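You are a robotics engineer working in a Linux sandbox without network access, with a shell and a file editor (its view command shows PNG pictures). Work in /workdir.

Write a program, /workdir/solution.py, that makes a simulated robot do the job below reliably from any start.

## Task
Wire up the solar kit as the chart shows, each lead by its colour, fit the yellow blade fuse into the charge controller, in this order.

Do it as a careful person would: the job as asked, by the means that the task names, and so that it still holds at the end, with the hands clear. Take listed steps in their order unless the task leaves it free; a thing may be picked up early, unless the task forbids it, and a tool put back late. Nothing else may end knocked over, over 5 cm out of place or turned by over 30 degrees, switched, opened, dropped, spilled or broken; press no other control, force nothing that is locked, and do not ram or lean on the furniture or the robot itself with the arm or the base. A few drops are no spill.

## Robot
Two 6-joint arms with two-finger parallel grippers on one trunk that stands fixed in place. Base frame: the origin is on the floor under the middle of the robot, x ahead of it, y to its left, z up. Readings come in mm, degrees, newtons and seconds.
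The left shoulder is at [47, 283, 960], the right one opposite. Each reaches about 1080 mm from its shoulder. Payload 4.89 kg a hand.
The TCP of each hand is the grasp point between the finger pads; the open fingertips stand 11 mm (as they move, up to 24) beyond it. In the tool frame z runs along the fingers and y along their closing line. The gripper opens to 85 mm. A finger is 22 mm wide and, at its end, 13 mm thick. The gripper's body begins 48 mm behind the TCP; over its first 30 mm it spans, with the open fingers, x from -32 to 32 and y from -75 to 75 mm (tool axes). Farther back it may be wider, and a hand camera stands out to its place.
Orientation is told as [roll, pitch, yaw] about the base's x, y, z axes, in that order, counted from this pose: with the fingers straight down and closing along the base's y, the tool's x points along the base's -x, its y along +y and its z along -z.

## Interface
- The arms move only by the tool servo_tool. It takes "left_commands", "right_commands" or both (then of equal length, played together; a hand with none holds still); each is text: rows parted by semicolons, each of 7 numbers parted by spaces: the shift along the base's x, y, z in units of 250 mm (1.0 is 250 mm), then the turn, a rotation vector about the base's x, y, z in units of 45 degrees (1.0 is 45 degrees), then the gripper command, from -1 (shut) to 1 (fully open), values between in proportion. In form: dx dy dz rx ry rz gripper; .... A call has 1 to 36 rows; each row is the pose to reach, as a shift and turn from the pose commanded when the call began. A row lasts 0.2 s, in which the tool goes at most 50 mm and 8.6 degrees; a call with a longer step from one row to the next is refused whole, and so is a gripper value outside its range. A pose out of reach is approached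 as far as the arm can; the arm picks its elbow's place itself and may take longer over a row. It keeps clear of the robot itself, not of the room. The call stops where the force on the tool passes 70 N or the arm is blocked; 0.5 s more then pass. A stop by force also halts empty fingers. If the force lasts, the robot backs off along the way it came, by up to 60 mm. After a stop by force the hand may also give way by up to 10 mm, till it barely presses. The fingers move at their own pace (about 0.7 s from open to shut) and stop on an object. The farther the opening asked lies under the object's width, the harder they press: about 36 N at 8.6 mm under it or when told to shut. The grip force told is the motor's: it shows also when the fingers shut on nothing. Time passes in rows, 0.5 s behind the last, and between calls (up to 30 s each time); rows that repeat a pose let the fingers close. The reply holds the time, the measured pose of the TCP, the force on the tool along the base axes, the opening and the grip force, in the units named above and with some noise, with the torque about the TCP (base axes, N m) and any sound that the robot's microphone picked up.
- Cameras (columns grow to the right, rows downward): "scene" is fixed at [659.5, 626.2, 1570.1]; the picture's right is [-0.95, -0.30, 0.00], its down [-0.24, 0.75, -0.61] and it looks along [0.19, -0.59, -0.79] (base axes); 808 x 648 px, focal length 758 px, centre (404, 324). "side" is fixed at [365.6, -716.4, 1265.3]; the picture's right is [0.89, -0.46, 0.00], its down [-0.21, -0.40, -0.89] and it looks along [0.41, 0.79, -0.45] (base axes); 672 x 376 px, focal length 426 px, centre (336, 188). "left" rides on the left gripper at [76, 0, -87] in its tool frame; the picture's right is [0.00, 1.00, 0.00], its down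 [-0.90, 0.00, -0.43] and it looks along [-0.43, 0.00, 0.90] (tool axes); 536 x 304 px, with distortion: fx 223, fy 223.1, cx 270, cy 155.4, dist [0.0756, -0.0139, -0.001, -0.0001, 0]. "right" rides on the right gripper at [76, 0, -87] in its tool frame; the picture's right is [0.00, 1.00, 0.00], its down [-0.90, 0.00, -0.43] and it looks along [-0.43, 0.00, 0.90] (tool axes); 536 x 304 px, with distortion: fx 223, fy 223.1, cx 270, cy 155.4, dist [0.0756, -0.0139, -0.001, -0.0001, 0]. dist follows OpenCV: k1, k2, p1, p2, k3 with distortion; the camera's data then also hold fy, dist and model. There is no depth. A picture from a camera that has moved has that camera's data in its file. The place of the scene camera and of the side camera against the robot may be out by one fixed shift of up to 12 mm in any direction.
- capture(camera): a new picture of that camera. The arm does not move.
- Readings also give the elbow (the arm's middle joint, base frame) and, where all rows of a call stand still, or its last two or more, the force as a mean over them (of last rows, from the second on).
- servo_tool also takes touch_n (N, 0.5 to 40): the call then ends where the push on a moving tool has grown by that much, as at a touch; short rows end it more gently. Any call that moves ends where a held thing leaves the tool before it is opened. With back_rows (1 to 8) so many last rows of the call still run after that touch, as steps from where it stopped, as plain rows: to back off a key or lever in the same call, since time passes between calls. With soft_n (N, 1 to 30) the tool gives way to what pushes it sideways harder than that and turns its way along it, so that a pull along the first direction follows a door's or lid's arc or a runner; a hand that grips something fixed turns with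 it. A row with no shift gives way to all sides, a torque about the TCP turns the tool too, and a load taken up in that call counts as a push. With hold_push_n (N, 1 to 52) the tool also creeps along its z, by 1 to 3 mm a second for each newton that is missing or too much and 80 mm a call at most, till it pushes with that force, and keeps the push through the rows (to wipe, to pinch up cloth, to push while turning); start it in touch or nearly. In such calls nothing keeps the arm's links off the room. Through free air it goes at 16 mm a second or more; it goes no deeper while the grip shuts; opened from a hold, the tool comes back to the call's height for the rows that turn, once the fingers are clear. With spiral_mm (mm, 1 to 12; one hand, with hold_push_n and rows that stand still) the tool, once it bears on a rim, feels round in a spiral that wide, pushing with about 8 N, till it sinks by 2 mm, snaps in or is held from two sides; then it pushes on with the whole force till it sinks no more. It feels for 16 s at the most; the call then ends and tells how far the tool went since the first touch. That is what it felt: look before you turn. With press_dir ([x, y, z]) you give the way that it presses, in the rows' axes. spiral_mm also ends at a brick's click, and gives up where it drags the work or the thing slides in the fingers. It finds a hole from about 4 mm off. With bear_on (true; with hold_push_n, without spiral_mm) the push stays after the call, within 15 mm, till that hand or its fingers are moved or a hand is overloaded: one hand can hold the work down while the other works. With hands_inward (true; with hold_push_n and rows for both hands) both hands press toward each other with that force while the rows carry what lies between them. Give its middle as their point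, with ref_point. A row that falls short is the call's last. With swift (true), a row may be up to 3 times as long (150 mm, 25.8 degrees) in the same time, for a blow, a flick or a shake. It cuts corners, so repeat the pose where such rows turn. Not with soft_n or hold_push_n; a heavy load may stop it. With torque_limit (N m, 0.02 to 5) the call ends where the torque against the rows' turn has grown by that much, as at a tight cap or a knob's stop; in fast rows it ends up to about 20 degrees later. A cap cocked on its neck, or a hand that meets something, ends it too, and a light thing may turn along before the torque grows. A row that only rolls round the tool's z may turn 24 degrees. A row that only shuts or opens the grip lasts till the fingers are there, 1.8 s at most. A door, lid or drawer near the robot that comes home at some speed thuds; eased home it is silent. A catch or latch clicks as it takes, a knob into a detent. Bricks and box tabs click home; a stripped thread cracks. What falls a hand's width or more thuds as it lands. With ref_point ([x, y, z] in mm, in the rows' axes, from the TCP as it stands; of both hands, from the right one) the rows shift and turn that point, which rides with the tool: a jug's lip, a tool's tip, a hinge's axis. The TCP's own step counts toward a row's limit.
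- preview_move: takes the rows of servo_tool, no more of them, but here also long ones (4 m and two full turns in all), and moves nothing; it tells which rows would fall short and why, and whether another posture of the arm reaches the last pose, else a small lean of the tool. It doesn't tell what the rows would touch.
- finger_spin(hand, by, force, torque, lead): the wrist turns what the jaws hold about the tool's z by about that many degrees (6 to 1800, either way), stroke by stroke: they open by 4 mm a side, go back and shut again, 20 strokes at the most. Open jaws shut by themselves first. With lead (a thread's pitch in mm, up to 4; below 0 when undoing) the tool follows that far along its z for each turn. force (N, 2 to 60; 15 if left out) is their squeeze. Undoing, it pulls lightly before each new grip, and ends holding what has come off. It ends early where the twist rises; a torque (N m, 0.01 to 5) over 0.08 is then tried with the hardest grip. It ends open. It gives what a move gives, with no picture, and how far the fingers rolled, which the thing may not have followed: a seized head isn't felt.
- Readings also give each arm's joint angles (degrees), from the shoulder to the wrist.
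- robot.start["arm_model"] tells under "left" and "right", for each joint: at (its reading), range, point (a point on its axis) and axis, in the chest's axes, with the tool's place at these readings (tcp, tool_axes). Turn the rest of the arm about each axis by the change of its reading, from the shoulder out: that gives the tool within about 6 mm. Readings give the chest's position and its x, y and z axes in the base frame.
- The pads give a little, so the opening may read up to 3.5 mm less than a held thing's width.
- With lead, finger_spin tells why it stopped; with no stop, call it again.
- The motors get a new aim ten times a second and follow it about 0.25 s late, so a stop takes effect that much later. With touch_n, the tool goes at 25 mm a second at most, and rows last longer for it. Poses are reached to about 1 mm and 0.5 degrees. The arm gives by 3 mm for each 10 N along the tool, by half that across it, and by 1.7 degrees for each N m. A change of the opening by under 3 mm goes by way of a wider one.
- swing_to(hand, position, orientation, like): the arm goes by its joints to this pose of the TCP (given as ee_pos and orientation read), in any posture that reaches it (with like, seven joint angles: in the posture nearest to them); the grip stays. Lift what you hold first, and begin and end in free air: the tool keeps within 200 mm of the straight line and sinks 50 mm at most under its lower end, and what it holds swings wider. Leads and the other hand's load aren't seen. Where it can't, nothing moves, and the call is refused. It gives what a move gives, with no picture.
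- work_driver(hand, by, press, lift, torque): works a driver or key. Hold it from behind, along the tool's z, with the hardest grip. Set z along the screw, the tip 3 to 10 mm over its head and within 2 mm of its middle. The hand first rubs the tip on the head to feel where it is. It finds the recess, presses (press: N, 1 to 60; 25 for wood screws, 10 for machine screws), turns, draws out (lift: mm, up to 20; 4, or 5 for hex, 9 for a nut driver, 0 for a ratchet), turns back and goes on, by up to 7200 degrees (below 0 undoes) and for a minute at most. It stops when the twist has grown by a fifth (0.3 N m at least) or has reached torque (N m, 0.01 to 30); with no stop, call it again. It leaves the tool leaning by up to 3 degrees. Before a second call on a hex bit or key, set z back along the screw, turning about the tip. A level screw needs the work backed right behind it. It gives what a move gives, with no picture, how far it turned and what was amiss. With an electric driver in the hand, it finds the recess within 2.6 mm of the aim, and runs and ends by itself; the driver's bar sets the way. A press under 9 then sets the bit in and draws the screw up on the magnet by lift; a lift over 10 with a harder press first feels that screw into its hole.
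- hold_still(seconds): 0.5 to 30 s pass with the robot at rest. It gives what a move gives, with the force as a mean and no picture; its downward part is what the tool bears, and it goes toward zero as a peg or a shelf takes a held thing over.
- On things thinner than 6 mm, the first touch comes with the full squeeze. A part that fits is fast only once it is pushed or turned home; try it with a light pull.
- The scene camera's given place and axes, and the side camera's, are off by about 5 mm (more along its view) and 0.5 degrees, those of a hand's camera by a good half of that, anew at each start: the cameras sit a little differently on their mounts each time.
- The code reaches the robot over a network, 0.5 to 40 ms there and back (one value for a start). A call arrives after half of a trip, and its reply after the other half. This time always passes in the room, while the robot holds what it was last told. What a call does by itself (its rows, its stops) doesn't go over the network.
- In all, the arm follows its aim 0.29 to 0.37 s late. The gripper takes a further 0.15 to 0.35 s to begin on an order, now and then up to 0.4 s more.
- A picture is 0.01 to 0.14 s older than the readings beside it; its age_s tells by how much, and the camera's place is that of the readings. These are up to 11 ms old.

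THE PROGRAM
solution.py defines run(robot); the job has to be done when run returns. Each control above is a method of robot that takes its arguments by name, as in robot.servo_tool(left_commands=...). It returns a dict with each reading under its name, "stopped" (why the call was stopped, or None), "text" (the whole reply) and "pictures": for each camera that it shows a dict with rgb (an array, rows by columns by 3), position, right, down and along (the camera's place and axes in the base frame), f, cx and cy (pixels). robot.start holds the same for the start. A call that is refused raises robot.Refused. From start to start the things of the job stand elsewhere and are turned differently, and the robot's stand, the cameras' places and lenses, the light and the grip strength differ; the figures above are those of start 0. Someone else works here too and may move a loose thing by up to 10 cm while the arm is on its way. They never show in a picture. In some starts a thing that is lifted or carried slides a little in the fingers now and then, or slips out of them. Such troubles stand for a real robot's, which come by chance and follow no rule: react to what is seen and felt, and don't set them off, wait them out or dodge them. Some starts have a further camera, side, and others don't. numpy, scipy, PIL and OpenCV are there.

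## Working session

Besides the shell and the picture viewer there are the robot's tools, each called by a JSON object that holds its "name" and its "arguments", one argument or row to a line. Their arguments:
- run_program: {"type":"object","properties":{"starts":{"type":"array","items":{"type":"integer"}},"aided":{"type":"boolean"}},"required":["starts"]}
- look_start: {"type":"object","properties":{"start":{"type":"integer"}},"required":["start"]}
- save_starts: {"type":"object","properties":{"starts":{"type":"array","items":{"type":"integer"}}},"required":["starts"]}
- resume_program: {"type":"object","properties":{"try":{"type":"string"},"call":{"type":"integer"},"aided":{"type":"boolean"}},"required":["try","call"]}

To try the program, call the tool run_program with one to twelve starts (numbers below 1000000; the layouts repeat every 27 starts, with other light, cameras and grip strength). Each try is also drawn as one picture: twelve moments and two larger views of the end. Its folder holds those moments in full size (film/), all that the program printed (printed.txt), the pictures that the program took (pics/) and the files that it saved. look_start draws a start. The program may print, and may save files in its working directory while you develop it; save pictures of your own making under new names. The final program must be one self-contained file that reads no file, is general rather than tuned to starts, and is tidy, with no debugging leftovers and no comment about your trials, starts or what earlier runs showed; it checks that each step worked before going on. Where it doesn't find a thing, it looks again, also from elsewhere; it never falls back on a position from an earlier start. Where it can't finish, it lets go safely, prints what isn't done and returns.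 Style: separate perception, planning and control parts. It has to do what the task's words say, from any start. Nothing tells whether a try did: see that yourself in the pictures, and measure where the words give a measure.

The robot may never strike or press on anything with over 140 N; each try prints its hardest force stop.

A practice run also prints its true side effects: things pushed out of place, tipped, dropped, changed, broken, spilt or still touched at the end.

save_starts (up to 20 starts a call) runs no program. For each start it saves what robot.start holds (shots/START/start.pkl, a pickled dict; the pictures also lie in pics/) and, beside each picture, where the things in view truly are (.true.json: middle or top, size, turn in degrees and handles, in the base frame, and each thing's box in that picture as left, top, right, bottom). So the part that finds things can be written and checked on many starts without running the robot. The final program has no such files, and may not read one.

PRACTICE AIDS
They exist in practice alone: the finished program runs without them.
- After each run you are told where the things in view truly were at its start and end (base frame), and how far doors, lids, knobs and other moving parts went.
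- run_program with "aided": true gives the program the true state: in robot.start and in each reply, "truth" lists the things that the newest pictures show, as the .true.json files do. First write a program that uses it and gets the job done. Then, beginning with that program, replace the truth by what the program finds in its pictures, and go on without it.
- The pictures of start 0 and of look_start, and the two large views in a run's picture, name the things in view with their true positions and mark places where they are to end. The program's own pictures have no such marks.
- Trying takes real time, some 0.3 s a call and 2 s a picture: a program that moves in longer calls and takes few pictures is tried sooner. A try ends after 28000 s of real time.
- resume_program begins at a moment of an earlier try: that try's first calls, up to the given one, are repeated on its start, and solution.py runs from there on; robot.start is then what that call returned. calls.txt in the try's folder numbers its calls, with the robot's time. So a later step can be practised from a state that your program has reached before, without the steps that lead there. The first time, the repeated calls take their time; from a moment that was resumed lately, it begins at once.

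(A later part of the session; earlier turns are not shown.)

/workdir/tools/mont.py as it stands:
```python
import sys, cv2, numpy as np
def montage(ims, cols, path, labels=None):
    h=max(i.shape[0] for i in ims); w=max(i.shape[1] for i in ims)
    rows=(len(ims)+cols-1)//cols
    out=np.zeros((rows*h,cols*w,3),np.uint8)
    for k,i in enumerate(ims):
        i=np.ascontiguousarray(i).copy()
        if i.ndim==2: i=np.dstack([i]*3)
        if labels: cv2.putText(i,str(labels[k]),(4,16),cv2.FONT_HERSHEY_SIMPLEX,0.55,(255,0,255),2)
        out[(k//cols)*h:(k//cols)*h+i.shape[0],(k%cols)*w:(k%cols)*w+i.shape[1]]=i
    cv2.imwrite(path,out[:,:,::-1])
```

{"name": "run_program", "arguments": {
  "starts": [3024,3025,3026,3027,3028,3029]
}}

```text
start 3024: the program ran to its end; ended at 1389 s after 421 calls; force stops 0; side effects: none; picture: runs/038_start3024/film.png
truly, at the start (base frame, mm): yellow kit lead middle [594.0, -279.0, 741.0]; yellow barrel plug middle [652.0, -128.0, 747.0], turned -18.0 degrees; yellow barrel plug middle [690.0, -149.0, 747.0], turned -15.0 degrees; red kit lead middle [806.0, -228.0, 743.0]; red barrel plug middle [851.0, -117.0, 747.0], turned 110.0 degrees; red barrel plug middle [892.0, -100.0, 747.0], turned -145.0 degrees; white kit lead middle [610.0, 312.0, 743.0]; white barrel plug middle [647.0, 154.0, 747.0], turned 137.0 degrees; white barrel plug middle [688.0, 170.0, 747.0], turned 136.0 degrees; blue kit lead middle [794.0, 314.0, 743.0]; blue barrel plug middle [813.0, 152.0, 747.0], turned 121.0 degrees; blue barrel plug middle [855.0, 163.0, 747.0], turned 101.0 degrees; yellow blade fuse middle [948.0, -106.0, 744.0], turned -126.0 degrees; charge controller middle [941.0, 50.0, 779.0], turned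 -90.0 degrees
truly, at the end (base frame, mm): yellow kit lead middle [741.0, 256.0, 757.0]; yellow barrel plug middle [866.0, 75.0, 775.0], turned -97.0 degrees; yellow barrel plug middle [866.0, 435.0, 775.0], turned 90.0 degrees; red kit lead middle [772.0, 113.0, 763.0]; red barrel plug middle [866.0, 125.0, 775.0], turned 85.0 degrees; red barrel plug middle [866.0, 265.0, 775.0], turned 94.0 degrees; white kit lead middle [714.0, -68.0, 758.0]; white barrel plug middle [866.0, -25.0, 775.0], turned 153.0 degrees; white barrel plug middle [866.0, -170.0, 775.0], turned -86.0 degrees; blue kit lead middle [758.0, -149.0, 753.0]; blue barrel plug middle [866.0, 24.0, 775.0], turned -71.0 degrees; blue barrel plug middle [866.0, -325.0, 775.0], turned 93.0 degrees; yellow blade fuse middle [925.0, 49.0, 823.0], turned 90.0 degrees; charge controller middle [941.0, 50.0, 779.0], turned -90.0 degrees
Done: the kit is wired and the fuse is fitted.

start 3025: the program ran to its end; ended at 1248 s after 383 calls; force stops 0; side effects: none; picture: runs/038_start3025/film.png
truly, at the start (base frame, mm): yellow kit lead middle [682.0, -243.0, 743.0]; yellow barrel plug middle [655.0, -83.0, 747.0], turned 92.0 degrees; yellow barrel plug middle [699.0, -81.0, 747.0], turned 77.0 degrees; red kit lead middle [785.0, -245.0, 743.0]; red barrel plug middle [788.0, -83.0, 747.0], turned 109.0 degrees; red barrel plug middle [831.0, -90.0, 747.0], turned 58.0 degrees; white kit lead middle [608.0, 382.0, 742.0]; white barrel plug middle [660.0, 228.0, 747.0], turned 160.0 degrees; white barrel plug middle [699.0, 248.0, 747.0], turned 169.0 degrees; blue kit lead middle [813.0, 352.0, 743.0]; blue barrel plug middle [811.0, 190.0, 747.0], turned 114.0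 degrees; blue barrel plug middle [855.0, 195.0, 747.0], turned 94.0 degrees; yellow blade fuse middle [844.0, 78.0, 744.0], turned -12.0 degrees; charge controller middle [941.0, 50.0, 779.0], turned -90.0 degrees; fuse rest middle [657.0, 46.0, 748.0], turned -103.0 degrees
truly, at the end (base frame, mm): yellow kit lead middle [754.0, 259.0, 752.0]; yellow barrel plug middle [866.0, 74.0, 775.0], turned 86.0 degrees; yellow barrel plug middle [866.0, 435.0, 775.0], turned -137.0 degrees; red kit lead middle [766.0, 232.0, 756.0]; red barrel plug middle [866.0, 125.0, 775.0], turned -80.0 degrees; red barrel plug middle [866.0, 265.0, 775.0], turned -91.0 degrees; white kit lead middle [735.0, -91.0, 764.0]; white barrel plug middle [866.0, -25.0, 775.0], turned 69.0 degrees; white barrel plug middle [866.0, -170.0, 775.0], turned -66.0 degrees; blue kit lead middle [762.0, -149.0, 754.0]; blue barrel plug middle [866.0, 25.0, 775.0], turned 39.0 degrees; blue barrel plug middle [866.0, -325.0, 775.0], turned 118.0 degrees; yellow blade fuse middle [925.0, 49.0, 823.0], turned 90.0 degrees; charge controller middle [941.0, 50.0, 779.0], turned -90.0 degrees
Done: the kit is wired and the fuse is fitted.

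start 3026: the program ran to its end; ended at 1498 s after 414 calls; force stops 0; side effects: none; picture: runs/038_start3026/film.png
truly, at the start (base frame, mm): yellow kit lead middle [591.0, -332.0, 741.0]; yellow barrel plug middle [656.0, -184.0, 747.0], turned -32.0 degrees; yellow barrel plug middle [694.0, -207.0, 747.0], turned -21.0 degrees; red kit lead middle [812.0, -210.0, 743.0]; red barrel plug middle [821.0, -60.0, 747.0], turned 122.0 degrees; red barrel plug middle [864.0, -54.0, 747.0], turned 80.0 degrees; white kit lead middle [703.0, 212.0, 743.0]; white barrel plug middle [637.0, 65.0, 747.0], turned 81.0 degrees; white barrel plug middle [679.0, 52.0, 747.0], turned 68.0 degrees; blue kit lead middle [819.0, 170.0, 743.0]; blue barrel plug middle [819.0, 8.0, 747.0], turned 115.0 degrees; blue barrel plug middle [863.0, 14.0, 747.0], turned 95.0 degrees; yellow blade fuse middle [827.0, -235.0, 748.0], turned 85.0 degrees; charge controller middle [941.0, -50.0, 779.0], turned -90.0 degrees; fuse rest middle [699.0, -56.0, 748.0], turned -119.0 degrees
truly, at the end (base frame, mm): yellow kit lead middle [756.0, 149.0, 752.0]; yellow barrel plug middle [866.0, -25.0, 775.0], turned -93.0 degrees; yellow barrel plug middle [866.0, 335.0, 775.0], turned -132.0 degrees; red kit lead middle [711.0, 103.0, 756.0]; red barrel plug middle [866.0, 165.0, 775.0], turned -29.0 degrees; red barrel plug middle [866.0, 25.0, 775.0], turned 143.0 degrees; white kit lead middle [750.0, -234.0, 773.0]; white barrel plug middle [866.0, -125.0, 775.0], turned 149.0 degrees; white barrel plug middle [866.0, -270.0, 775.0], turned 73.0 degrees; blue kit lead middle [753.0, -258.0, 753.0]; blue barrel plug middle [866.0, -75.0, 775.0], turned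 66.0 degrees; blue barrel plug middle [866.0, -425.0, 775.0], turned 76.0 degrees; yellow blade fuse middle [925.0, -50.0, 823.0], turned 90.0 degrees; charge controller middle [941.0, -50.0, 779.0], turned -90.0 degrees
Done: the kit is wired and the fuse is fitted.

start 3027: the program ran to its end; ended at 1265 s after 373 calls; force stops 0; side effects: none; picture: runs/038_start3027/film.png
truly, at the start (base frame, mm): yellow kit lead middle [625.0, -379.0, 743.0]; yellow barrel plug middle [660.0, -221.0, 747.0], turned 68.0 degrees; yellow barrel plug middle [702.0, -236.0, 747.0], turned 51.0 degrees; red kit lead middle [723.0, -352.0, 743.0]; red barrel plug middle [786.0, -203.0, 747.0], turned 65.0 degrees; red barrel plug middle [824.0, -226.0, 747.0], turned 23.0 degrees; white kit lead middle [758.0, 162.0, 743.0]; white barrel plug middle [646.0, 46.0, 747.0], turned 58.0 degrees; white barrel plug middle [681.0, 20.0, 747.0], turned 54.0 degrees; blue kit lead middle [667.0, 66.0, 744.0]; blue barrel plug middle [715.0, -86.0, 747.0], turned 118.0 degrees; blue barrel plug middle [755.0, -68.0, 747.0], turned 111.0 degrees; yellow blade fuse middle [619.0, -22.0, 744.0], turned -94.0 degrees; charge controller middle [941.0, -50.0, 779.0], turned -90.0 degrees; fuse rest middle [834.0, -74.0, 748.0], turned -68.0 degrees
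truly, at the end (base frame, mm): yellow kit lead middle [764.0, 154.0, 754.0]; yellow barrel plug middle [866.0, -25.0, 775.0], turned -76.0 degrees; yellow barrel plug middle [866.0, 335.0, 775.0], turned 100.0 degrees; red kit lead middle [709.0, 105.0, 753.0]; red barrel plug middle [866.0, 164.0, 775.0], turned 90.0 degrees; red barrel plug middle [866.0, 25.0, 775.0], turned 141.0 degrees; white kit lead middle [732.0, -218.0, 775.0]; white barrel plug middle [866.0, -125.0, 775.0], turned -73.0 degrees; white barrel plug middle [866.0, -270.0, 775.0], turned 90.0 degrees; blue kit lead middle [733.0, -252.0, 756.0]; blue barrel plug middle [866.0, -75.0, 775.0], turned -10.0 degrees; blue barrel plug middle [866.0, -425.0, 775.0], turned 90.0 degrees; yellow blade fuse middle [925.0, -51.0, 823.0], turned 90.0 degrees; charge controller middle [941.0, -50.0, 779.0], turned -90.0 degrees
Done: the kit is wired and the fuse is fitted.

start 3028: the program ran to its end; ended at 1265 s after 375 calls; force stops 0; side effects: none; picture: runs/038_start3028/film.png
truly, at the start (base frame, mm): yellow kit lead middle [610.0, -372.0, 743.0]; yellow barrel plug middle [659.0, -218.0, 747.0], turned 13.0 degrees; yellow barrel plug middle [699.0, -237.0, 747.0], turned 9.0 degrees; red kit lead middle [843.0, -405.0, 743.0]; red barrel plug middle [825.0, -244.0, 747.0], turned 116.0 degrees; red barrel plug middle [869.0, -245.0, 747.0], turned 65.0 degrees; white kit lead middle [777.0, 276.0, 743.0]; white barrel plug middle [751.0, 116.0, 747.0], turned 95.0 degrees; white barrel plug middle [795.0, 115.0, 747.0], turned 75.0 degrees; blue kit lead middle [762.0, 131.0, 743.0]; blue barrel plug middle [826.0, -4.0, 747.0], turned 113.0 degrees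; blue barrel plug middle [868.0, 9.0, 747.0], turned 117.0 degrees; yellow blade fuse middle [809.0, -137.0, 744.0], turned 155.0 degrees; charge controller middle [941.0, -50.0, 779.0], turned -90.0 degrees; fuse rest middle [738.0, -58.0, 748.0], turned -98.0 degrees
truly, at the end (base frame, mm): yellow kit lead middle [765.0, 153.0, 753.0]; yellow barrel plug middle [865.0, -25.0, 774.0], turned -3.0 degrees; yellow barrel plug middle [866.0, 335.0, 775.0], turned -136.0 degrees; red kit lead middle [709.0, 104.0, 753.0]; red barrel plug middle [866.0, 164.0, 775.0], turned 84.0 degrees; red barrel plug middle [866.0, 25.0, 775.0], turned -67.0 degrees; white kit lead middle [712.0, -197.0, 758.0]; white barrel plug middle [866.0, -270.0, 775.0], turned -86.0 degrees; white barrel plug middle [866.0, -125.0, 775.0], turned -106.0 degrees; blue kit lead middle [763.0, -281.0, 752.0]; blue barrel plug middle [866.0, -75.0, 775.0], turned -81.0 degrees; blue barrel plug middle [865.0, -426.0, 775.0], turned -72.0 degrees; yellow blade fuse middle [925.0, -50.0, 823.0], turned 90.0 degrees; charge controller middle [941.0, -50.0, 779.0], turned -90.0 degrees
Done: the kit is wired and the fuse is fitted.

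start 3029: the program ran to its end; ended at 1375 s after 445 calls; force stops 0; side effects: none; picture: runs/038_start3029/film.png
truly, at the start (base frame, mm): yellow kit lead middle [724.0, -325.0, 744.0]; yellow barrel plug middle [640.0, -185.0, 747.0], turned -60.0 degrees; yellow barrel plug middle [683.0, -169.0, 747.0], turned -66.0 degrees; red kit lead middle [731.0, -271.0, 744.0]; red barrel plug middle [795.0, -122.0, 747.0], turned 20.0 degrees; red barrel plug middle [833.0, -145.0, 747.0], turned 0.0 degrees; white kit lead middle [615.0, 179.0, 743.0]; white barrel plug middle [638.0, 18.0, 747.0], turned 116.0 degrees; white barrel plug middle [680.0, 30.0, 747.0], turned 103.0 degrees; blue kit lead middle [790.0, 364.0, 743.0]; blue barrel plug middle [790.0, 215.0, 747.0], turned 75.0 degrees; blue barrel plug middle [832.0, 205.0, 747.0], turned 78.0 degrees; yellow blade fuse middle [802.0, 100.0, 744.0], turned 35.0 degrees; charge controller middle [941.0, 0.0, 779.0], turned -90.0 degrees; fuse rest middle [755.0, 7.0, 748.0], turned -100.0 degrees
truly, at the end (base frame, mm): yellow kit lead middle [762.0, 203.0, 752.0]; yellow barrel plug middle [866.0, 25.0, 775.0], turned -83.0 degrees; yellow barrel plug middle [866.0, 385.0, 775.0], turned -96.0 degrees; red kit lead middle [753.0, 83.0, 760.0]; red barrel plug middle [866.0, 215.0, 775.0], turned 105.0 degrees; red barrel plug middle [866.0, 75.0, 775.0], turned 90.0 degrees; white kit lead middle [751.0, -198.0, 777.0]; white barrel plug middle [866.0, -75.0, 775.0], turned -90.0 degrees; white barrel plug middle [866.0, -220.0, 775.0], turned 42.0 degrees; blue kit lead middle [761.0, -159.0, 757.0]; blue barrel plug middle [865.0, -25.0, 776.0], turned 15.0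 degrees; blue barrel plug middle [866.0, -375.0, 775.0], turned -93.0 degrees; yellow blade fuse middle [925.0, -1.0, 823.0], turned 90.0 degrees; charge controller middle [941.0, 0.0, 779.0], turned -90.0 degrees
Setback: a hand was stopped on its way: stopped in row 10 (right hand): the force on the tool changed by as much as was asked; the commanded pose now lies on the row's line, as far along as the tool got
Setback: a hand was stopped on its way: stopped in row 5 (right hand): the force on the tool changed by as much as was asked; the commanded pose now lies on the row's line, as far along as the tool got
Setback: a hand was stopped on its way: stopped in row 11 (right hand): the force on the tool changed by as much as was asked; the commanded pose now lies on the row's line, as far along as the tool got
Setback: a hand was stopped on its way: stopped in row 8 (right hand): the force on the tool changed by as much as was asked; the commanded pose now lies on the row's line, as far along as the tool got
Setback: the fingers missed the red plug
Done: the kit is wired and the fuse is fitted.
```

{"name": "run_program", "arguments": {
  "starts": [3030,3031,3032,3033,3034,3035]
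}}

```text
start 3030: the program ran to its end; ended at 1224 s after 375 calls; force stops 0; side effects: none; picture: runs/039_start3030/film.png
truly, at the start (base frame, mm): yellow kit lead middle [667.0, -231.0, 744.0]; yellow barrel plug middle [642.0, -69.0, 747.0], turned 55.0 degrees; yellow barrel plug middle [686.0, -71.0, 747.0], turned -110.0 degrees; red kit lead middle [760.0, -262.0, 744.0]; red barrel plug middle [816.0, -121.0, 747.0], turned 98.0 degrees; red barrel plug middle [864.0, -124.0, 747.0], turned 53.0 degrees; white kit lead middle [608.0, 286.0, 742.0]; white barrel plug middle [665.0, 134.0, 747.0], turned 164.0 degrees; white barrel plug middle [703.0, 155.0, 747.0], turned 175.0 degrees; blue kit lead middle [823.0, 195.0, 743.0]; blue barrel plug middle [794.0, 36.0, 747.0], turned 97.0 degrees; blue barrel plug middle [838.0, 34.0, 747.0], turned 86.0 degrees; yellow blade fuse middle [815.0, 149.0, 746.0], turned -139.0 degrees; charge controller middle [941.0, 0.0, 779.0], turned -90.0 degrees; fuse rest middle [681.0, 8.0, 748.0], turned -107.0 degrees
truly, at the end (base frame, mm): yellow kit lead middle [739.0, 209.0, 753.0]; yellow barrel plug middle [866.0, 24.0, 775.0], turned 95.0 degrees; yellow barrel plug middle [866.0, 385.0, 775.0], turned -6.0 degrees; red kit lead middle [711.0, 165.0, 759.0]; red barrel plug middle [866.0, 215.0, 774.0], turned 30.0 degrees; red barrel plug middle [866.0, 75.0, 775.0], turned 90.0 degrees; white kit lead middle [710.0, -145.0, 760.0]; white barrel plug middle [865.0, -75.0, 774.0], turned -90.0 degrees; white barrel plug middle [866.0, -220.0, 775.0], turned -91.0 degrees; blue kit lead middle [753.0, -196.0, 753.0]; blue barrel plug middle [866.0, -25.0, 775.0],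 turned 84.0 degrees; blue barrel plug middle [866.0, -375.0, 775.0], turned 55.0 degrees; yellow blade fuse middle [925.0, -1.0, 823.0], turned 90.0 degrees; charge controller middle [941.0, 0.0, 779.0], turned -90.0 degrees
Done: the kit is wired and the fuse is fitted.

start 3031: the program ran to its end; ended at 1254 s after 369 calls; force stops 0; side effects: none; picture: runs/039_start3031/film.png
truly, at the start (base frame, mm): yellow kit lead middle [565.0, -379.0, 734.0]; yellow barrel plug middle [612.0, -225.0, 747.0], turned -50.0 degrees; yellow barrel plug middle [651.0, -244.0, 747.0], turned -18.0 degrees; red kit lead middle [706.0, -401.0, 743.0]; red barrel plug middle [771.0, -252.0, 747.0], turned 86.0 degrees; red barrel plug middle [809.0, -275.0, 747.0], turned 35.0 degrees; white kit lead middle [616.0, 192.0, 743.0]; white barrel plug middle [629.0, 30.0, 747.0], turned 110.0 degrees; white barrel plug middle [672.0, 40.0, 747.0], turned 97.0 degrees; blue kit lead middle [775.0, 237.0, 743.0]; blue barrel plug middle [761.0, 75.0, 747.0], turned 110.0 degrees; blue barrel plug middle [805.0, 77.0, 747.0], turned 89.0 degrees; yellow blade fuse middle [713.0, -68.0, 744.0], turned 85.0 degrees; charge controller middle [941.0, -100.0, 779.0], turned -90.0 degrees
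truly, at the end (base frame, mm): yellow kit lead middle [738.0, 106.0, 754.0]; yellow barrel plug middle [866.0, -75.0, 775.0], turned -117.0 degrees; yellow barrel plug middle [866.0, 285.0, 775.0], turned -53.0 degrees; red kit lead middle [708.0, 44.0, 760.0]; red barrel plug middle [866.0, 115.0, 775.0], turned -97.0 degrees; red barrel plug middle [866.0, -25.0, 775.0], turned 90.0 degrees; white kit lead middle [713.0, -259.0, 762.0]; white barrel plug middle [866.0, -320.0, 775.0], turned 88.0 degrees; white barrel plug middle [866.0, -175.0, 775.0], turned 121.0 degrees; blue kit lead middle [751.0, -296.0, 753.0]; blue barrel plug middle [866.0, -125.0, 775.0], turned 89.0 degrees; blue barrel plug middle [866.0, -475.0, 775.0], turned -110.0 degrees; yellow blade fuse middle [925.0, -100.0, 823.0], turned 90.0 degrees; charge controller middle [941.0, -100.0, 779.0], turned -90.0 degrees
Done: the kit is wired and the fuse is fitted.

start 3032: the program ran to its end; ended at 1250 s after 371 calls; force stops 0; side effects: none; picture: runs/039_start3032/film.png
truly, at the start (base frame, mm): yellow kit lead middle [727.0, -319.0, 743.0]; yellow barrel plug middle [666.0, -169.0, 747.0], turned 105.0 degrees; yellow barrel plug middle [708.0, -158.0, 747.0], turned 90.0 degrees; red kit lead middle [869.0, -214.0, 776.0]; red barrel plug middle [804.0, -88.0, 747.0], turned 176.0 degrees; red barrel plug middle [841.0, -64.0, 747.0], turned 125.0 degrees; white kit lead middle [573.0, 298.0, 737.0]; white barrel plug middle [623.0, 143.0, 747.0], turned -137.0 degrees; white barrel plug middle [662.0, 163.0, 747.0], turned -164.0 degrees; blue kit lead middle [700.0, 259.0, 743.0]; blue barrel plug middle [768.0, 111.0, 747.0], turned 139.0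 degrees; blue barrel plug middle [805.0, 135.0, 747.0], turned 119.0 degrees; yellow blade fuse middle [625.0, 25.0, 744.0], turned 70.0 degrees; charge controller middle [941.0, 0.0, 779.0], turned -90.0 degrees; fuse rest middle [720.0, 6.0, 748.0], turned -109.0 degrees
truly, at the end (base frame, mm): yellow kit lead middle [751.0, 201.0, 753.0]; yellow barrel plug middle [866.0, 25.0, 775.0], turned -94.0 degrees; yellow barrel plug middle [866.0, 385.0, 775.0], turned -91.0 degrees; red kit lead middle [776.0, 192.0, 755.0]; red barrel plug middle [866.0, 75.0, 775.0], turned -132.0 degrees; red barrel plug middle [866.0, 214.0, 775.0], turned 90.0 degrees; white kit lead middle [759.0, -117.0, 773.0]; white barrel plug middle [866.0, -75.0, 775.0], turned 39.0 degrees; white barrel plug middle [865.0, -220.0, 775.0], turned 90.0 degrees; blue kit lead middle [762.0, -193.0, 752.0]; blue barrel plug middle [866.0, -25.0, 775.0], turned 83.0 degrees; blue barrel plug middle [866.0, -375.0, 775.0], turned 90.0 degrees; yellow blade fuse middle [925.0, 0.0, 823.0], turned 90.0 degrees; charge controller middle [941.0, 0.0, 779.0], turned -90.0 degrees
Done: the kit is wired and the fuse is fitted.

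start 3033: the program ran to its end; ended at 1227 s after 362 calls; force stops 0; side effects: none; picture: runs/039_start3033/film.png
truly, at the start (base frame, mm): yellow kit lead middle [722.0, -63.0, 743.0]; yellow barrel plug middle [613.0, 57.0, 747.0], turned 125.0 degrees; yellow barrel plug middle [650.0, 82.0, 747.0], turned 94.0 degrees; red kit lead middle [800.0, -223.0, 743.0]; red barrel plug middle [782.0, -79.0, 747.0], turned 28.0 degrees; red barrel plug middle [822.0, -60.0, 747.0], turned 94.0 degrees; white kit lead middle [648.0, 392.0, 743.0]; white barrel plug middle [640.0, 231.0, 747.0], turned 93.0 degrees; white barrel plug middle [683.0, 233.0, 747.0], turned 85.0 degrees; blue kit lead middle [721.0, 420.0, 743.0]; blue barrel plug middle [736.0, 261.0, 747.0], turned 139.0 degrees; blue barrel plug middle [779.0, 266.0, 747.0], turned 111.0 degrees; yellow blade fuse middle [859.0, 230.0, 744.0], turned -40.0 degrees; charge controller middle [941.0, 100.0, 779.0], turned -90.0 degrees; fuse rest middle [736.0, 104.0, 748.0], turned -58.0 degrees
truly, at the end (base frame, mm): yellow kit lead middle [757.0, 304.0, 752.0]; yellow barrel plug middle [866.0, 125.0, 775.0], turned 78.0 degrees; yellow barrel plug middle [866.0, 485.0, 775.0], turned -157.0 degrees; red kit lead middle [715.0, 263.0, 757.0]; red barrel plug middle [866.0, 315.0, 775.0], turned -95.0 degrees; red barrel plug middle [866.0, 175.0, 775.0], turned -90.0 degrees; white kit lead middle [710.0, -33.0, 757.0]; white barrel plug middle [866.0, -120.0, 775.0], turned 102.0 degrees; white barrel plug middle [866.0, 25.0, 775.0], turned -45.0 degrees; blue kit lead middle [736.0, -103.0, 754.0]; blue barrel plug middle [866.0, 75.0, 775.0], turned 90.0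 degrees; blue barrel plug middle [866.0, -275.0, 775.0], turned 144.0 degrees; yellow blade fuse middle [925.0, 99.0, 823.0], turned 90.0 degrees; charge controller middle [941.0, 100.0, 779.0], turned -90.0 degrees
Done: the kit is wired and the fuse is fitted.

start 3034: the program ran to its end; ended at 1539 s after 457 calls; force stops 0; side effects: none; picture: runs/039_start3034/film.png
truly, at the start (base frame, mm): yellow kit lead middle [672.0, -232.0, 743.0]; yellow barrel plug middle [649.0, -72.0, 747.0], turned 74.0 degrees; yellow barrel plug middle [693.0, -72.0, 747.0], turned 60.0 degrees; red kit lead middle [760.0, -131.0, 744.0]; red barrel plug middle [826.0, 17.0, 747.0], turned 113.0 degrees; red barrel plug middle [864.0, -5.0, 747.0], turned 91.0 degrees; white kit lead middle [678.0, 303.0, 743.0]; white barrel plug middle [658.0, 142.0, 747.0], turned 98.0 degrees; white barrel plug middle [702.0, 142.0, 747.0], turned 85.0 degrees; blue kit lead middle [785.0, 241.0, 743.0]; blue barrel plug middle [776.0, 79.0, 747.0], turned 107.0 degrees; blue barrel plug middle [820.0, 83.0, 747.0], turned 95.0 degrees; yellow blade fuse middle [808.0, 167.0, 748.0], turned -174.0 degrees; charge controller middle [941.0, 0.0, 779.0], turned -90.0 degrees; fuse rest middle [677.0, 3.0, 748.0], turned -98.0 degrees
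truly, at the end (base frame, mm): yellow kit lead middle [734.0, 209.0, 753.0]; yellow barrel plug middle [866.0, 25.0, 775.0], turned 90.0 degrees; yellow barrel plug middle [866.0, 385.0, 775.0], turned -171.0 degrees; red kit lead middle [722.0, 141.0, 760.0]; red barrel plug middle [866.0, 215.0, 775.0], turned 90.0 degrees; red barrel plug middle [866.0, 75.0, 775.0], turned -95.0 degrees; white kit lead middle [709.0, -145.0, 753.0]; white barrel plug middle [866.0, -220.0, 775.0], turned 93.0 degrees; white barrel plug middle [866.0, -75.0, 775.0], turned 86.0 degrees; blue kit lead middle [760.0, -191.0, 752.0]; blue barrel plug middle [866.0, -25.0, 775.0], turned 92.0 degrees; blue barrel plug middle [866.0, -375.0, 775.0], turned -66.0 degrees; yellow blade fuse middle [925.0, 0.0, 823.0], turned 90.0 degrees; charge controller middle [941.0, 0.0, 779.0], turned -90.0 degrees
Setback: the left hand was stopped: stopped in row 5 (left hand): the held thing left the tool; the commanded pose is now the measured one
Setback: the fingers met something above the yellow fuse
Done: the kit is wired and the fuse is fitted.

start 3035: the program ran to its end; ended at 1274 s after 381 calls; force stops 0; side effects: none; picture: runs/039_start3035/film.png
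truly, at the start (base frame, mm): yellow kit lead middle [610.0, -265.0, 743.0]; yellow barrel plug middle [656.0, -110.0, 747.0], turned 15.0 degrees; yellow barrel plug middle [696.0, -128.0, 747.0], turned 12.0 degrees; red kit lead middle [740.0, -215.0, 743.0]; red barrel plug middle [723.0, -51.0, 747.0], turned 105.0 degrees; red barrel plug middle [764.0, -65.0, 747.0], turned 49.0 degrees; white kit lead middle [626.0, 317.0, 743.0]; white barrel plug middle [637.0, 155.0, 747.0], turned 109.0 degrees; white barrel plug middle [680.0, 164.0, 747.0], turned 96.0 degrees; blue kit lead middle [777.0, 328.0, 743.0]; blue barrel plug middle [800.0, 168.0, 747.0], turned 123.0 degrees; blue barrel plug middle [843.0, 180.0, 747.0], turned 103.0 degrees; yellow blade fuse middle [732.0, 33.0, 744.0], turned -68.0 degrees; charge controller middle [941.0, 50.0, 779.0], turned -90.0 degrees; fuse rest middle [661.0, 41.0, 748.0], turned -95.0 degrees
truly, at the end (base frame, mm): yellow kit lead middle [737.0, 257.0, 754.0]; yellow barrel plug middle [866.0, 75.0, 775.0], turned 25.0 degrees; yellow barrel plug middle [866.0, 435.0, 775.0], turned -57.0 degrees; red kit lead middle [720.0, 226.0, 759.0]; red barrel plug middle [866.0, 125.0, 775.0], turned 115.0 degrees; red barrel plug middle [866.0, 264.0, 776.0], turned 90.0 degrees; white kit lead middle [714.0, -106.0, 768.0]; white barrel plug middle [866.0, -170.0, 775.0], turned 101.0 degrees; white barrel plug middle [866.0, -25.0, 775.0], turned 157.0 degrees; blue kit lead middle [760.0, -149.0, 754.0]; blue barrel plug middle [866.0, 25.0, 775.0], turned -84.0 degrees; blue barrel plug middle [866.0, -325.0, 775.0], turned -92.0 degrees; yellow blade fuse middle [925.0, 49.0, 823.0], turned 90.0 degrees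; charge controller middle [941.0, 50.0, 779.0], turned -90.0 degrees
Done: the kit is wired and the fuse is fitted.
```

View /workdir/runs/039_start3034/film.png

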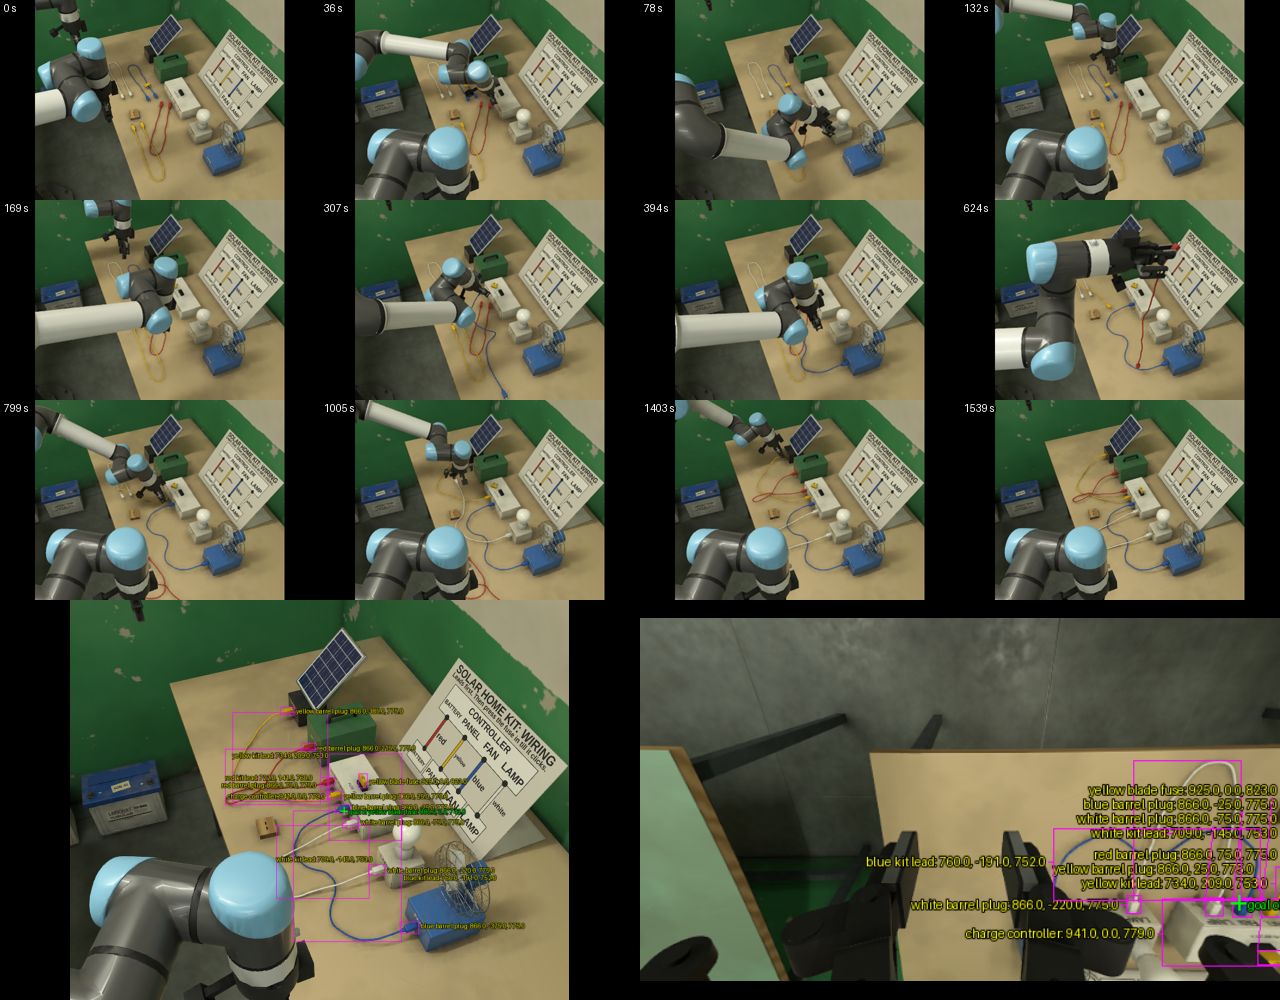

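```bash
cd /workdir && cat runs/039_start3034/printed.txt; sed -n 40,100p runs/039_start3034/calls.txt | awk '{printf "%s:%s:%s ", $1,$2,substr($4,1,3)}'; echo; ls runs/039_start3034/pics | grep png | sed -n 18,45p | tr '\n' ' '; cat tmp/p.py; cmp solution.py tmp/final_036.py && echo same
```

```text
Setback: the left hand was stopped: stopped in row 5 (left hand): the held thing left the tool; the commanded pose is now the measured one
Setback: the fingers met something above the yellow fuse
Done: the kit is wired and the fuse is fitted.
40:88.3:cap 41:92.5:ser 42:92.5:cap 43:96.5:ser 44:96.5:cap 45:96.6:cap 46:99.2:ser 47:99.2:cap 48:99.3:cap 49:132.0:ser 50:132.0:cap 51:138.5:ser 52:138.5:cap 53:141.3:ser 54:142.5:ser 55:145.0:ser 56:147.2:ser 57:148.9:ser 58:154.3:ser 59:156.3:ser 60:158.8:ser 61:160.4:ser 62:162.1:ser 63:165.1:ser 64:165.2:cap 65:169.4:ser 66:169.4:cap 67:169.5:cap 68:172.1:ser 69:172.1:cap 70:172.2:cap 71:198.7:ser 72:201.5:ser 73:201.5:cap 74:212.5:ser 75:217.6:ser 76:217.6:cap 77:220.2:ser 78:221.4:ser 79:223.9:ser 80:225.7:ser 81:227.4:ser 82:257.6:ser 83:276.9:ser 84:306.7:ser 85:309.9:ser 86:311.6:ser 87:313.0:ser 88:314.2:ser 89:317.7:ser 90:319.3:ser 91:321.0:ser 92:325.3:ser 93:325.3:cap 94:330.9:ser 95:330.9:cap 96:333.7:ser 97:334.9:ser 98:337.6:ser 99:339.2:ser 100:340.9:ser 
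039_right.png 041_right.png 044_right.png 046_left.png 049_left.png 051_left.png 054_left.png 056_left.png 057_right.png 060_left.png 061_right.png 064_left.png 066_left.png 081_left.png 084_left.png 085_right.png 087_left.png 088_right.png 092_left.png 096_right.png 118_right.png 120_right.png 138_left.png 139_right.png 141_left.png 142_right.png 146_right.png 150_left.png """p.py RUN/n,n ... : pictures of a run by number"""
import cv2,sys,glob
sys.path.insert(0,'/workdir/tools')
from mont import montage
o=dict(x.split('=') for x in sys.argv[1:] if '=' in x); s=float(o.get('s',1)); ims=[];lab=[]
for a in sys.argv[1:]:
    if '=' in a: continue
    r,I=a.split('/')
    for i in I.split(','):
        im=cv2.imread(glob.glob(f'/workdir/runs/{r}/pics/{int(i):03d}_*.png')[0])[::-1,::-1,::-1]
        ims.append(cv2.resize(im,None,fx=s,fy=s,interpolation=cv2.INTER_CUBIC)); lab.append(r[-4:]+'/'+i)
montage(ims,int(o.get('c',3)),'/workdir/tmp/a.png',lab)
same
```

{"name": "run_program", "arguments": {
  "starts": [3036,3037,3038]
}}

```text
start 3036: the program ran to its end; ended at 1339 s after 407 calls; force stops 0; side effects: none; picture: runs/040_start3036/film.png
truly, at the start (base frame, mm): yellow kit lead middle [578.0, -283.0, 740.0]; yellow barrel plug middle [617.0, -126.0, 747.0], turned -38.0 degrees; yellow barrel plug middle [658.0, -142.0, 747.0], turned -13.0 degrees; red kit lead middle [799.0, -262.0, 743.0]; red barrel plug middle [864.0, -133.0, 747.0], turned 94.0 degrees; red barrel plug middle [907.0, -140.0, 747.0], turned -12.0 degrees; white kit lead middle [706.0, 352.0, 743.0]; white barrel plug middle [651.0, 200.0, 747.0], turned 85.0 degrees; white barrel plug middle [694.0, 190.0, 747.0], turned 72.0 degrees; blue kit lead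 middle [825.0, 252.0, 743.0]; blue barrel plug middle [804.0, 91.0, 747.0], turned 107.0 degrees; blue barrel plug middle [848.0, 91.0, 747.0], turned 87.0 degrees; yellow blade fuse middle [794.0, -84.0, 744.0], turned -12.0 degrees; charge controller middle [941.0, 0.0, 779.0], turned -90.0 degrees; fuse rest middle [780.0, 13.0, 748.0], turned -73.0 degrees
truly, at the end (base frame, mm): yellow kit lead middle [747.0, 196.0, 770.0]; yellow barrel plug middle [866.0, 385.0, 775.0], turned -27.0 degrees; yellow barrel plug middle [866.0, 25.0, 775.0], turned -3.0 degrees; red kit lead middle [726.0, 120.0, 766.0]; red barrel plug middle [866.0, 75.0, 775.0], turned -173.0 degrees; red barrel plug middle [866.0, 215.0, 774.0], turned -128.0 degrees; white kit lead middle [710.0, -161.0, 753.0]; white barrel plug middle [866.0, -220.0, 775.0], turned 66.0 degrees; white barrel plug middle [866.0, -75.0, 775.0], turned -48.0 degrees; blue kit lead middle [764.0, -199.0, 753.0]; blue barrel plug middle [866.0, -25.0, 775.0], turned 75.0 degrees; blue barrel plug middle [865.0, -375.0, 774.0], turned 173.0 degrees; yellow blade fuse middle [925.0, -1.0, 823.0], turned -90.0 degrees; charge controller middle [941.0, 0.0, 779.0], turned -90.0 degrees
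Setback: the fuse would not go into its holder
Done: the kit is wired and the fuse is fitted.

start 3037: the program ran to its end; ended at 1181 s after 351 calls; force stops 0; side effects: none; picture: runs/040_start3037/film.png
truly, at the start (base frame, mm): yellow kit lead middle [591.0, -203.0, 741.0]; yellow barrel plug middle [643.0, -49.0, 747.0], turned -24.0 degrees; yellow barrel plug middle [682.0, -69.0, 747.0], turned -14.0 degrees; red kit lead middle [798.0, -206.0, 743.0]; red barrel plug middle [779.0, -45.0, 747.0], turned 117.0 degrees; red barrel plug middle [823.0, -46.0, 747.0], turned 66.0 degrees; white kit lead middle [598.0, 291.0, 742.0]; white barrel plug middle [625.0, 131.0, 747.0], turned 162.0 degrees; white barrel plug middle [667.0, 144.0, 747.0], turned 159.0 degrees; blue kit lead middle [801.0, 399.0, 743.0]; blue barrel plug middle [761.0, 258.0, 747.0], turned 56.0 degrees; blue barrel plug middle [798.0, 235.0, 747.0], turned 61.0 degrees; yellow blade fuse middle [846.0, 107.0, 744.0], turned 42.0 degrees; charge controller middle [941.0, 100.0, 779.0], turned -90.0 degrees
truly, at the end (base frame, mm): yellow kit lead middle [739.0, 306.0, 753.0]; yellow barrel plug middle [866.0, 125.0, 775.0], turned -119.0 degrees; yellow barrel plug middle [866.0, 484.0, 775.0], turned -57.0 degrees; red kit lead middle [710.0, 253.0, 758.0]; red barrel plug middle [866.0, 174.0, 775.0], turned 91.0 degrees; red barrel plug middle [866.0, 315.0, 775.0], turned -50.0 degrees; white kit lead middle [767.0, -90.0, 755.0]; white barrel plug middle [866.0, 25.0, 775.0], turned -69.0 degrees; white barrel plug middle [866.0, -121.0, 775.0], turned -58.0 degrees; blue kit lead middle [744.0, -103.0, 764.0]; blue barrel plug middle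 [866.0, 74.0, 775.0], turned -78.0 degrees; blue barrel plug middle [865.0, -275.0, 774.0], turned 90.0 degrees; yellow blade fuse middle [925.0, 99.0, 823.0], turned 90.0 degrees; charge controller middle [941.0, 100.0, 779.0], turned -90.0 degrees
Done: the kit is wired and the fuse is fitted.

start 3038: the program ran to its end; ended at 1303 s after 382 calls; force stops 0; side effects: none; picture: runs/040_start3038/film.png
truly, at the start (base frame, mm): yellow kit lead middle [577.0, -140.0, 739.0]; yellow barrel plug middle [617.0, 17.0, 747.0], turned -40.0 degrees; yellow barrel plug middle [658.0, 0.0, 747.0], turned -15.0 degrees; red kit lead middle [804.0, -342.0, 743.0]; red barrel plug middle [810.0, -180.0, 747.0], turned 108.0 degrees; red barrel plug middle [854.0, -187.0, 747.0], turned 57.0 degrees; white kit lead middle [644.0, 272.0, 743.0]; white barrel plug middle [653.0, 110.0, 747.0], turned 108.0 degrees; white barrel plug middle [696.0, 118.0, 747.0], turned 95.0 degrees; blue kit lead middle [775.0, 162.0, 743.0]; blue barrel plug middle [734.0, 16.0, 747.0], turned 63.0 degrees; blue barrel plug middle [774.0, -3.0, 747.0], turned 68.0 degrees; yellow blade fuse middle [812.0, 145.0, 747.0], turned -24.0 degrees; charge controller middle [941.0, 0.0, 779.0], turned -90.0 degrees
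truly, at the end (base frame, mm): yellow kit lead middle [755.0, 197.0, 752.0]; yellow barrel plug middle [866.0, 25.0, 774.0], turned -17.0 degrees; yellow barrel plug middle [866.0, 385.0, 775.0], turned -113.0 degrees; red kit lead middle [709.0, 155.0, 753.0]; red barrel plug middle [866.0, 215.0, 775.0], turned 102.0 degrees; red barrel plug middle [866.0, 75.0, 775.0], turned 103.0 degrees; white kit lead middle [746.0, -148.0, 768.0]; white barrel plug middle [866.0, -220.0, 775.0], turned -174.0 degrees; white barrel plug middle [866.0, -75.0, 775.0], turned 90.0 degrees; blue kit lead middle [757.0, -220.0, 751.0]; blue barrel plug middle [866.0, -25.0, 774.0], turned 165.0 degrees; blue barrel plug middle [866.0, -375.0, 775.0], turned 26.0 degrees; yellow blade fuse middle [925.0, 0.0, 823.0], turned 90.0 degrees; charge controller middle [941.0, 0.0, 779.0], turned -90.0 degrees
Setback: the fingers missed the yellow fuse
Done: the kit is wired and the fuse is fitted.
```

```bash
cd /workdir && tail -62 runs/039_start3034/calls.txt | awk '{printf "%s:%s:%s ", $1,$2,substr($4,1,3)}'; echo; L=$(ls runs/039_start3034/pics | grep png | tail -12 | cut -c1-3 | tr '\n' ',' | sed 's/,$//'); echo $L; python3 tmp/p.py 039_start3034/$L c=3 s=0.9; cmp solution.py tmp/final_036.py && echo same; sed -n 1,40p solution.py; grep -n "#" solution.py | cut -c1-140 | tail -90; grep -n -i "start [0-9]\|trial\|debug\|truth\|todo\|earlier run" solution.py
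```

```text
396:1398.1:ser 397:1401.0:ser 398:1402.6:ser 399:1404.7:ser 400:1407.1:ser 401:1409.2:ser 402:1410.8:ser 403:1414.8:ser 404:1414.8:cap 405:1417.7:ser 406:1417.7:cap 407:1420.6:ser 408:1420.6:cap 409:1425.1:ser 410:1430.0:ser 411:1430.1:cap 412:1433.3:ser 413:1433.3:cap 414:1436.2:ser 415:1436.2:cap 416:1440.4:ser 417:1440.4:cap 418:1447.9:ser 419:1447.9:cap 420:1450.8:ser 421:1452.0:ser 422:1453.5:ser 423:1455.2:ser 424:1461.3:ser 425:1461.3:cap 426:1465.5:ser 427:1465.5:cap 428:1468.3:ser 429:1469.6:ser 430:1472.2:ser 431:1474.1:ser 432:1475.7:ser 433:1479.2:ser 434:1481.3:ser 435:1483.8:ser 436:1485.4:ser 437:1487.0:ser 438:1491.5:ser 439:1496.5:ser 440:1496.5:cap 441:1503.6:ser 442:1503.6:cap 443:1506.3:ser 444:1507.6:ser 445:1510.3:ser 446:1511.9:ser 447:1513.8:ser 448:1519.3:ser 449:1521.4:ser 450:1522.6:ser 451:1527.1:ser 452:1529.6:ser 453:1531.2:ser 454:1533.3:ser 455:1533.3:cap 456:1534.6:ser 457:1539.3:ser 
454,456,459,461,463,465,467,473,475,489,491,504
same
"""Wire the solar kit as its chart shows, then fit the blade fuse.

Units are mm, degrees, newtons and seconds. Positions are in the robot's base frame.
The file has five parts: geometry, perception, planning, control and the job itself.
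"""
import functools
import heapq
import itertools
import math
from collections import Counter
from dataclasses import dataclass, field, replace
from typing import NamedTuple

import cv2
import numpy as np
from scipy import ndimage
from scipy.optimize import least_squares, minimize
from scipy.spatial.transform import Rotation


# ======================================================================================
# Geometry
# ======================================================================================

HANDS = ("left", "right")
UP = np.array([0.0, 0.0, 1.0])
FINGERS_DOWN = np.diag([-1.0, 1.0, -1.0])


class Setback(Exception):
    """A step did not work out; the caller may look again and retry."""


class Missing(Setback):
    """A thing cannot be found or reached, so that an immediate retry is of no use."""


class EmptyGrip(Setback):
    """The fingers have shut on nothing."""

21:# ======================================================================================
22:# Geometry
23:# ======================================================================================
127:# --- What is known of the kit and of the hands: sizes, never places -------------------
129:PORTS = ("battery", "panel", "fan", "lamp")      # as labelled on chart and controller, left to right
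130:PORT_OFFSETS = (75.0, 25.0, -25.0, -75.0)        # of the controller's sockets, from its middle
132:BENCH_HEIGHT = 740.0                             # only aims the first looks; it is then measured
136:HANGING_LENGTH = 620.0                           # from one plug's middle to the other's tip
137:STIFF_END = 45.0                                 # a seated plug's lead leaves the socket straight for so far
139:# Boxes (low corner, high corner). The origin is on the table under the middle of the device's
140:# front; x runs into the device. The first box of each is its case.
150:BACKDROP_BOX = ((165, -700, 0), (450, 700, 280))  # the chart stands somewhere in here
153:PLUG_WIDTH = 14.0       # a plug's origin is the middle of its body; x points to its tip
156:FUSE_WIDTH = 29.0       # the fuse's origin is the middle of its body; x points along its blades
163:CLEAR_SIGHT = unit(vec(-0.28, 0.0, 0.96))        # tool axes: from the camera past the fingertips
181:# The coloured parts of each kind of thing, its body first. A "lead" is a finger's width of cable.
207:    sockets: dict = field(default_factory=dict)   # (device, port) -> middle of the socket's mouth
208:    seated: dict = field(default_factory=dict)    # (device, port) -> colour of the plug in it
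209:    table_front: float = -300.0                   # x of the table's near edge in frame
275:# ======================================================================================
276:# Perception
277:# ======================================================================================
457:# --- The fixed parts ------------------------------------------------------------------
651:    # The white bar hardly shows on the paper, so look for the black dots at its ends.
663:# --- The loose things -----------------------------------------------------------------
672:    trust: float = 1.0      # grows as the view is nearer, steeper and less obstructed
878:# --- Close looks at one thing ---------------------------------------------------------
904:    seen = body * patch.weight      # leaves out the cases behind a plug that may have their colour
921:# --- Maps of the table ----------------------------------------------------------------
1034:# ======================================================================================
1035:# Planning
1036:# ======================================================================================
1109:    TRAVEL_HEIGHT = 50.0     # over the table: above the loose things and the leads
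1112:    # (share of the way, height, tilt) of the hand that lays a hanging lead down
1223:# --- Grasps ---------------------------------------------------------------------------
1227:    spin: float      # the hand's heading less the thing's: a multiple of 90
1228:    skew: float      # further spin, which the closing fingers pass on to the thing
1231:    along: float     # how far ahead of the thing's middle the fingertips are, in the hand's heading
1232:    spare: float     # opening beyond the thing's width
1233:    rise: float      # the fingertips' height over the surface
1359:# --- What to do with a thing ----------------------------------------------------------
1380:    DETOUR = 13.0          # the cost of setting a thing down and taking it anew
1381:    TUG = 24.0             # the cost of drawing a plug out by its lead
1382:    WRAP = 20.0            # the cost of taking a thing over a wired lead, round which its own lead may wrap
1383:    RETRY = 14.0           # the cost of a grasp like one that has failed
1385:    LAID_SPAN = (350.0, 480.0)     # between the plugs of a lead that is laid down straight
1389:        self.failed = []       # the grasps that led to a setback
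1665:# --- Which lead comes next ------------------------------------------------------------
1674:        self.plugs = plugs      # port -> where the plugs of its loose lead lie
1712:# ======================================================================================
1713:# Control
1714:# ======================================================================================
1727:        self.heard_pop = False      # as of a plug that leaves its socket; kept till the sockets are checked
1861:    SNAG = 6.0             # the pull that stops a hand which moves a lead
1864:    PLUG_RUN = 19.0        # from where a plug is lined up with its socket to where it is home
1865:    PLAY = 1.0             # the most that a plug which is home moves when it is tried
1869:        self.grasp = None      # of the thing now in a hand
1870:        self.held = None       # its pose in the tool frame
1915:        # A grip wider than a plug, but not across its corners, may hold another lead too: only a second choice.
1943:            # A wired lead rides on the plug's tail: draw more lead through beneath it, and tip it off.
2102:# ======================================================================================
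2103:# The job
2104:# ======================================================================================
2109:    # (heading, tilt, roll) of the looks at the controller's sockets
2199:    SOCKET_LOOKS = ((190, 0, 25), (190, 30, 25), (190, -30, 25), (230, 0, 0))      # (distance, heading, tilt)
2314:    TRIES = 8          # steps for each plug, and for the fuse
2315:    ROUNDS = 4         # of wiring and checking
```

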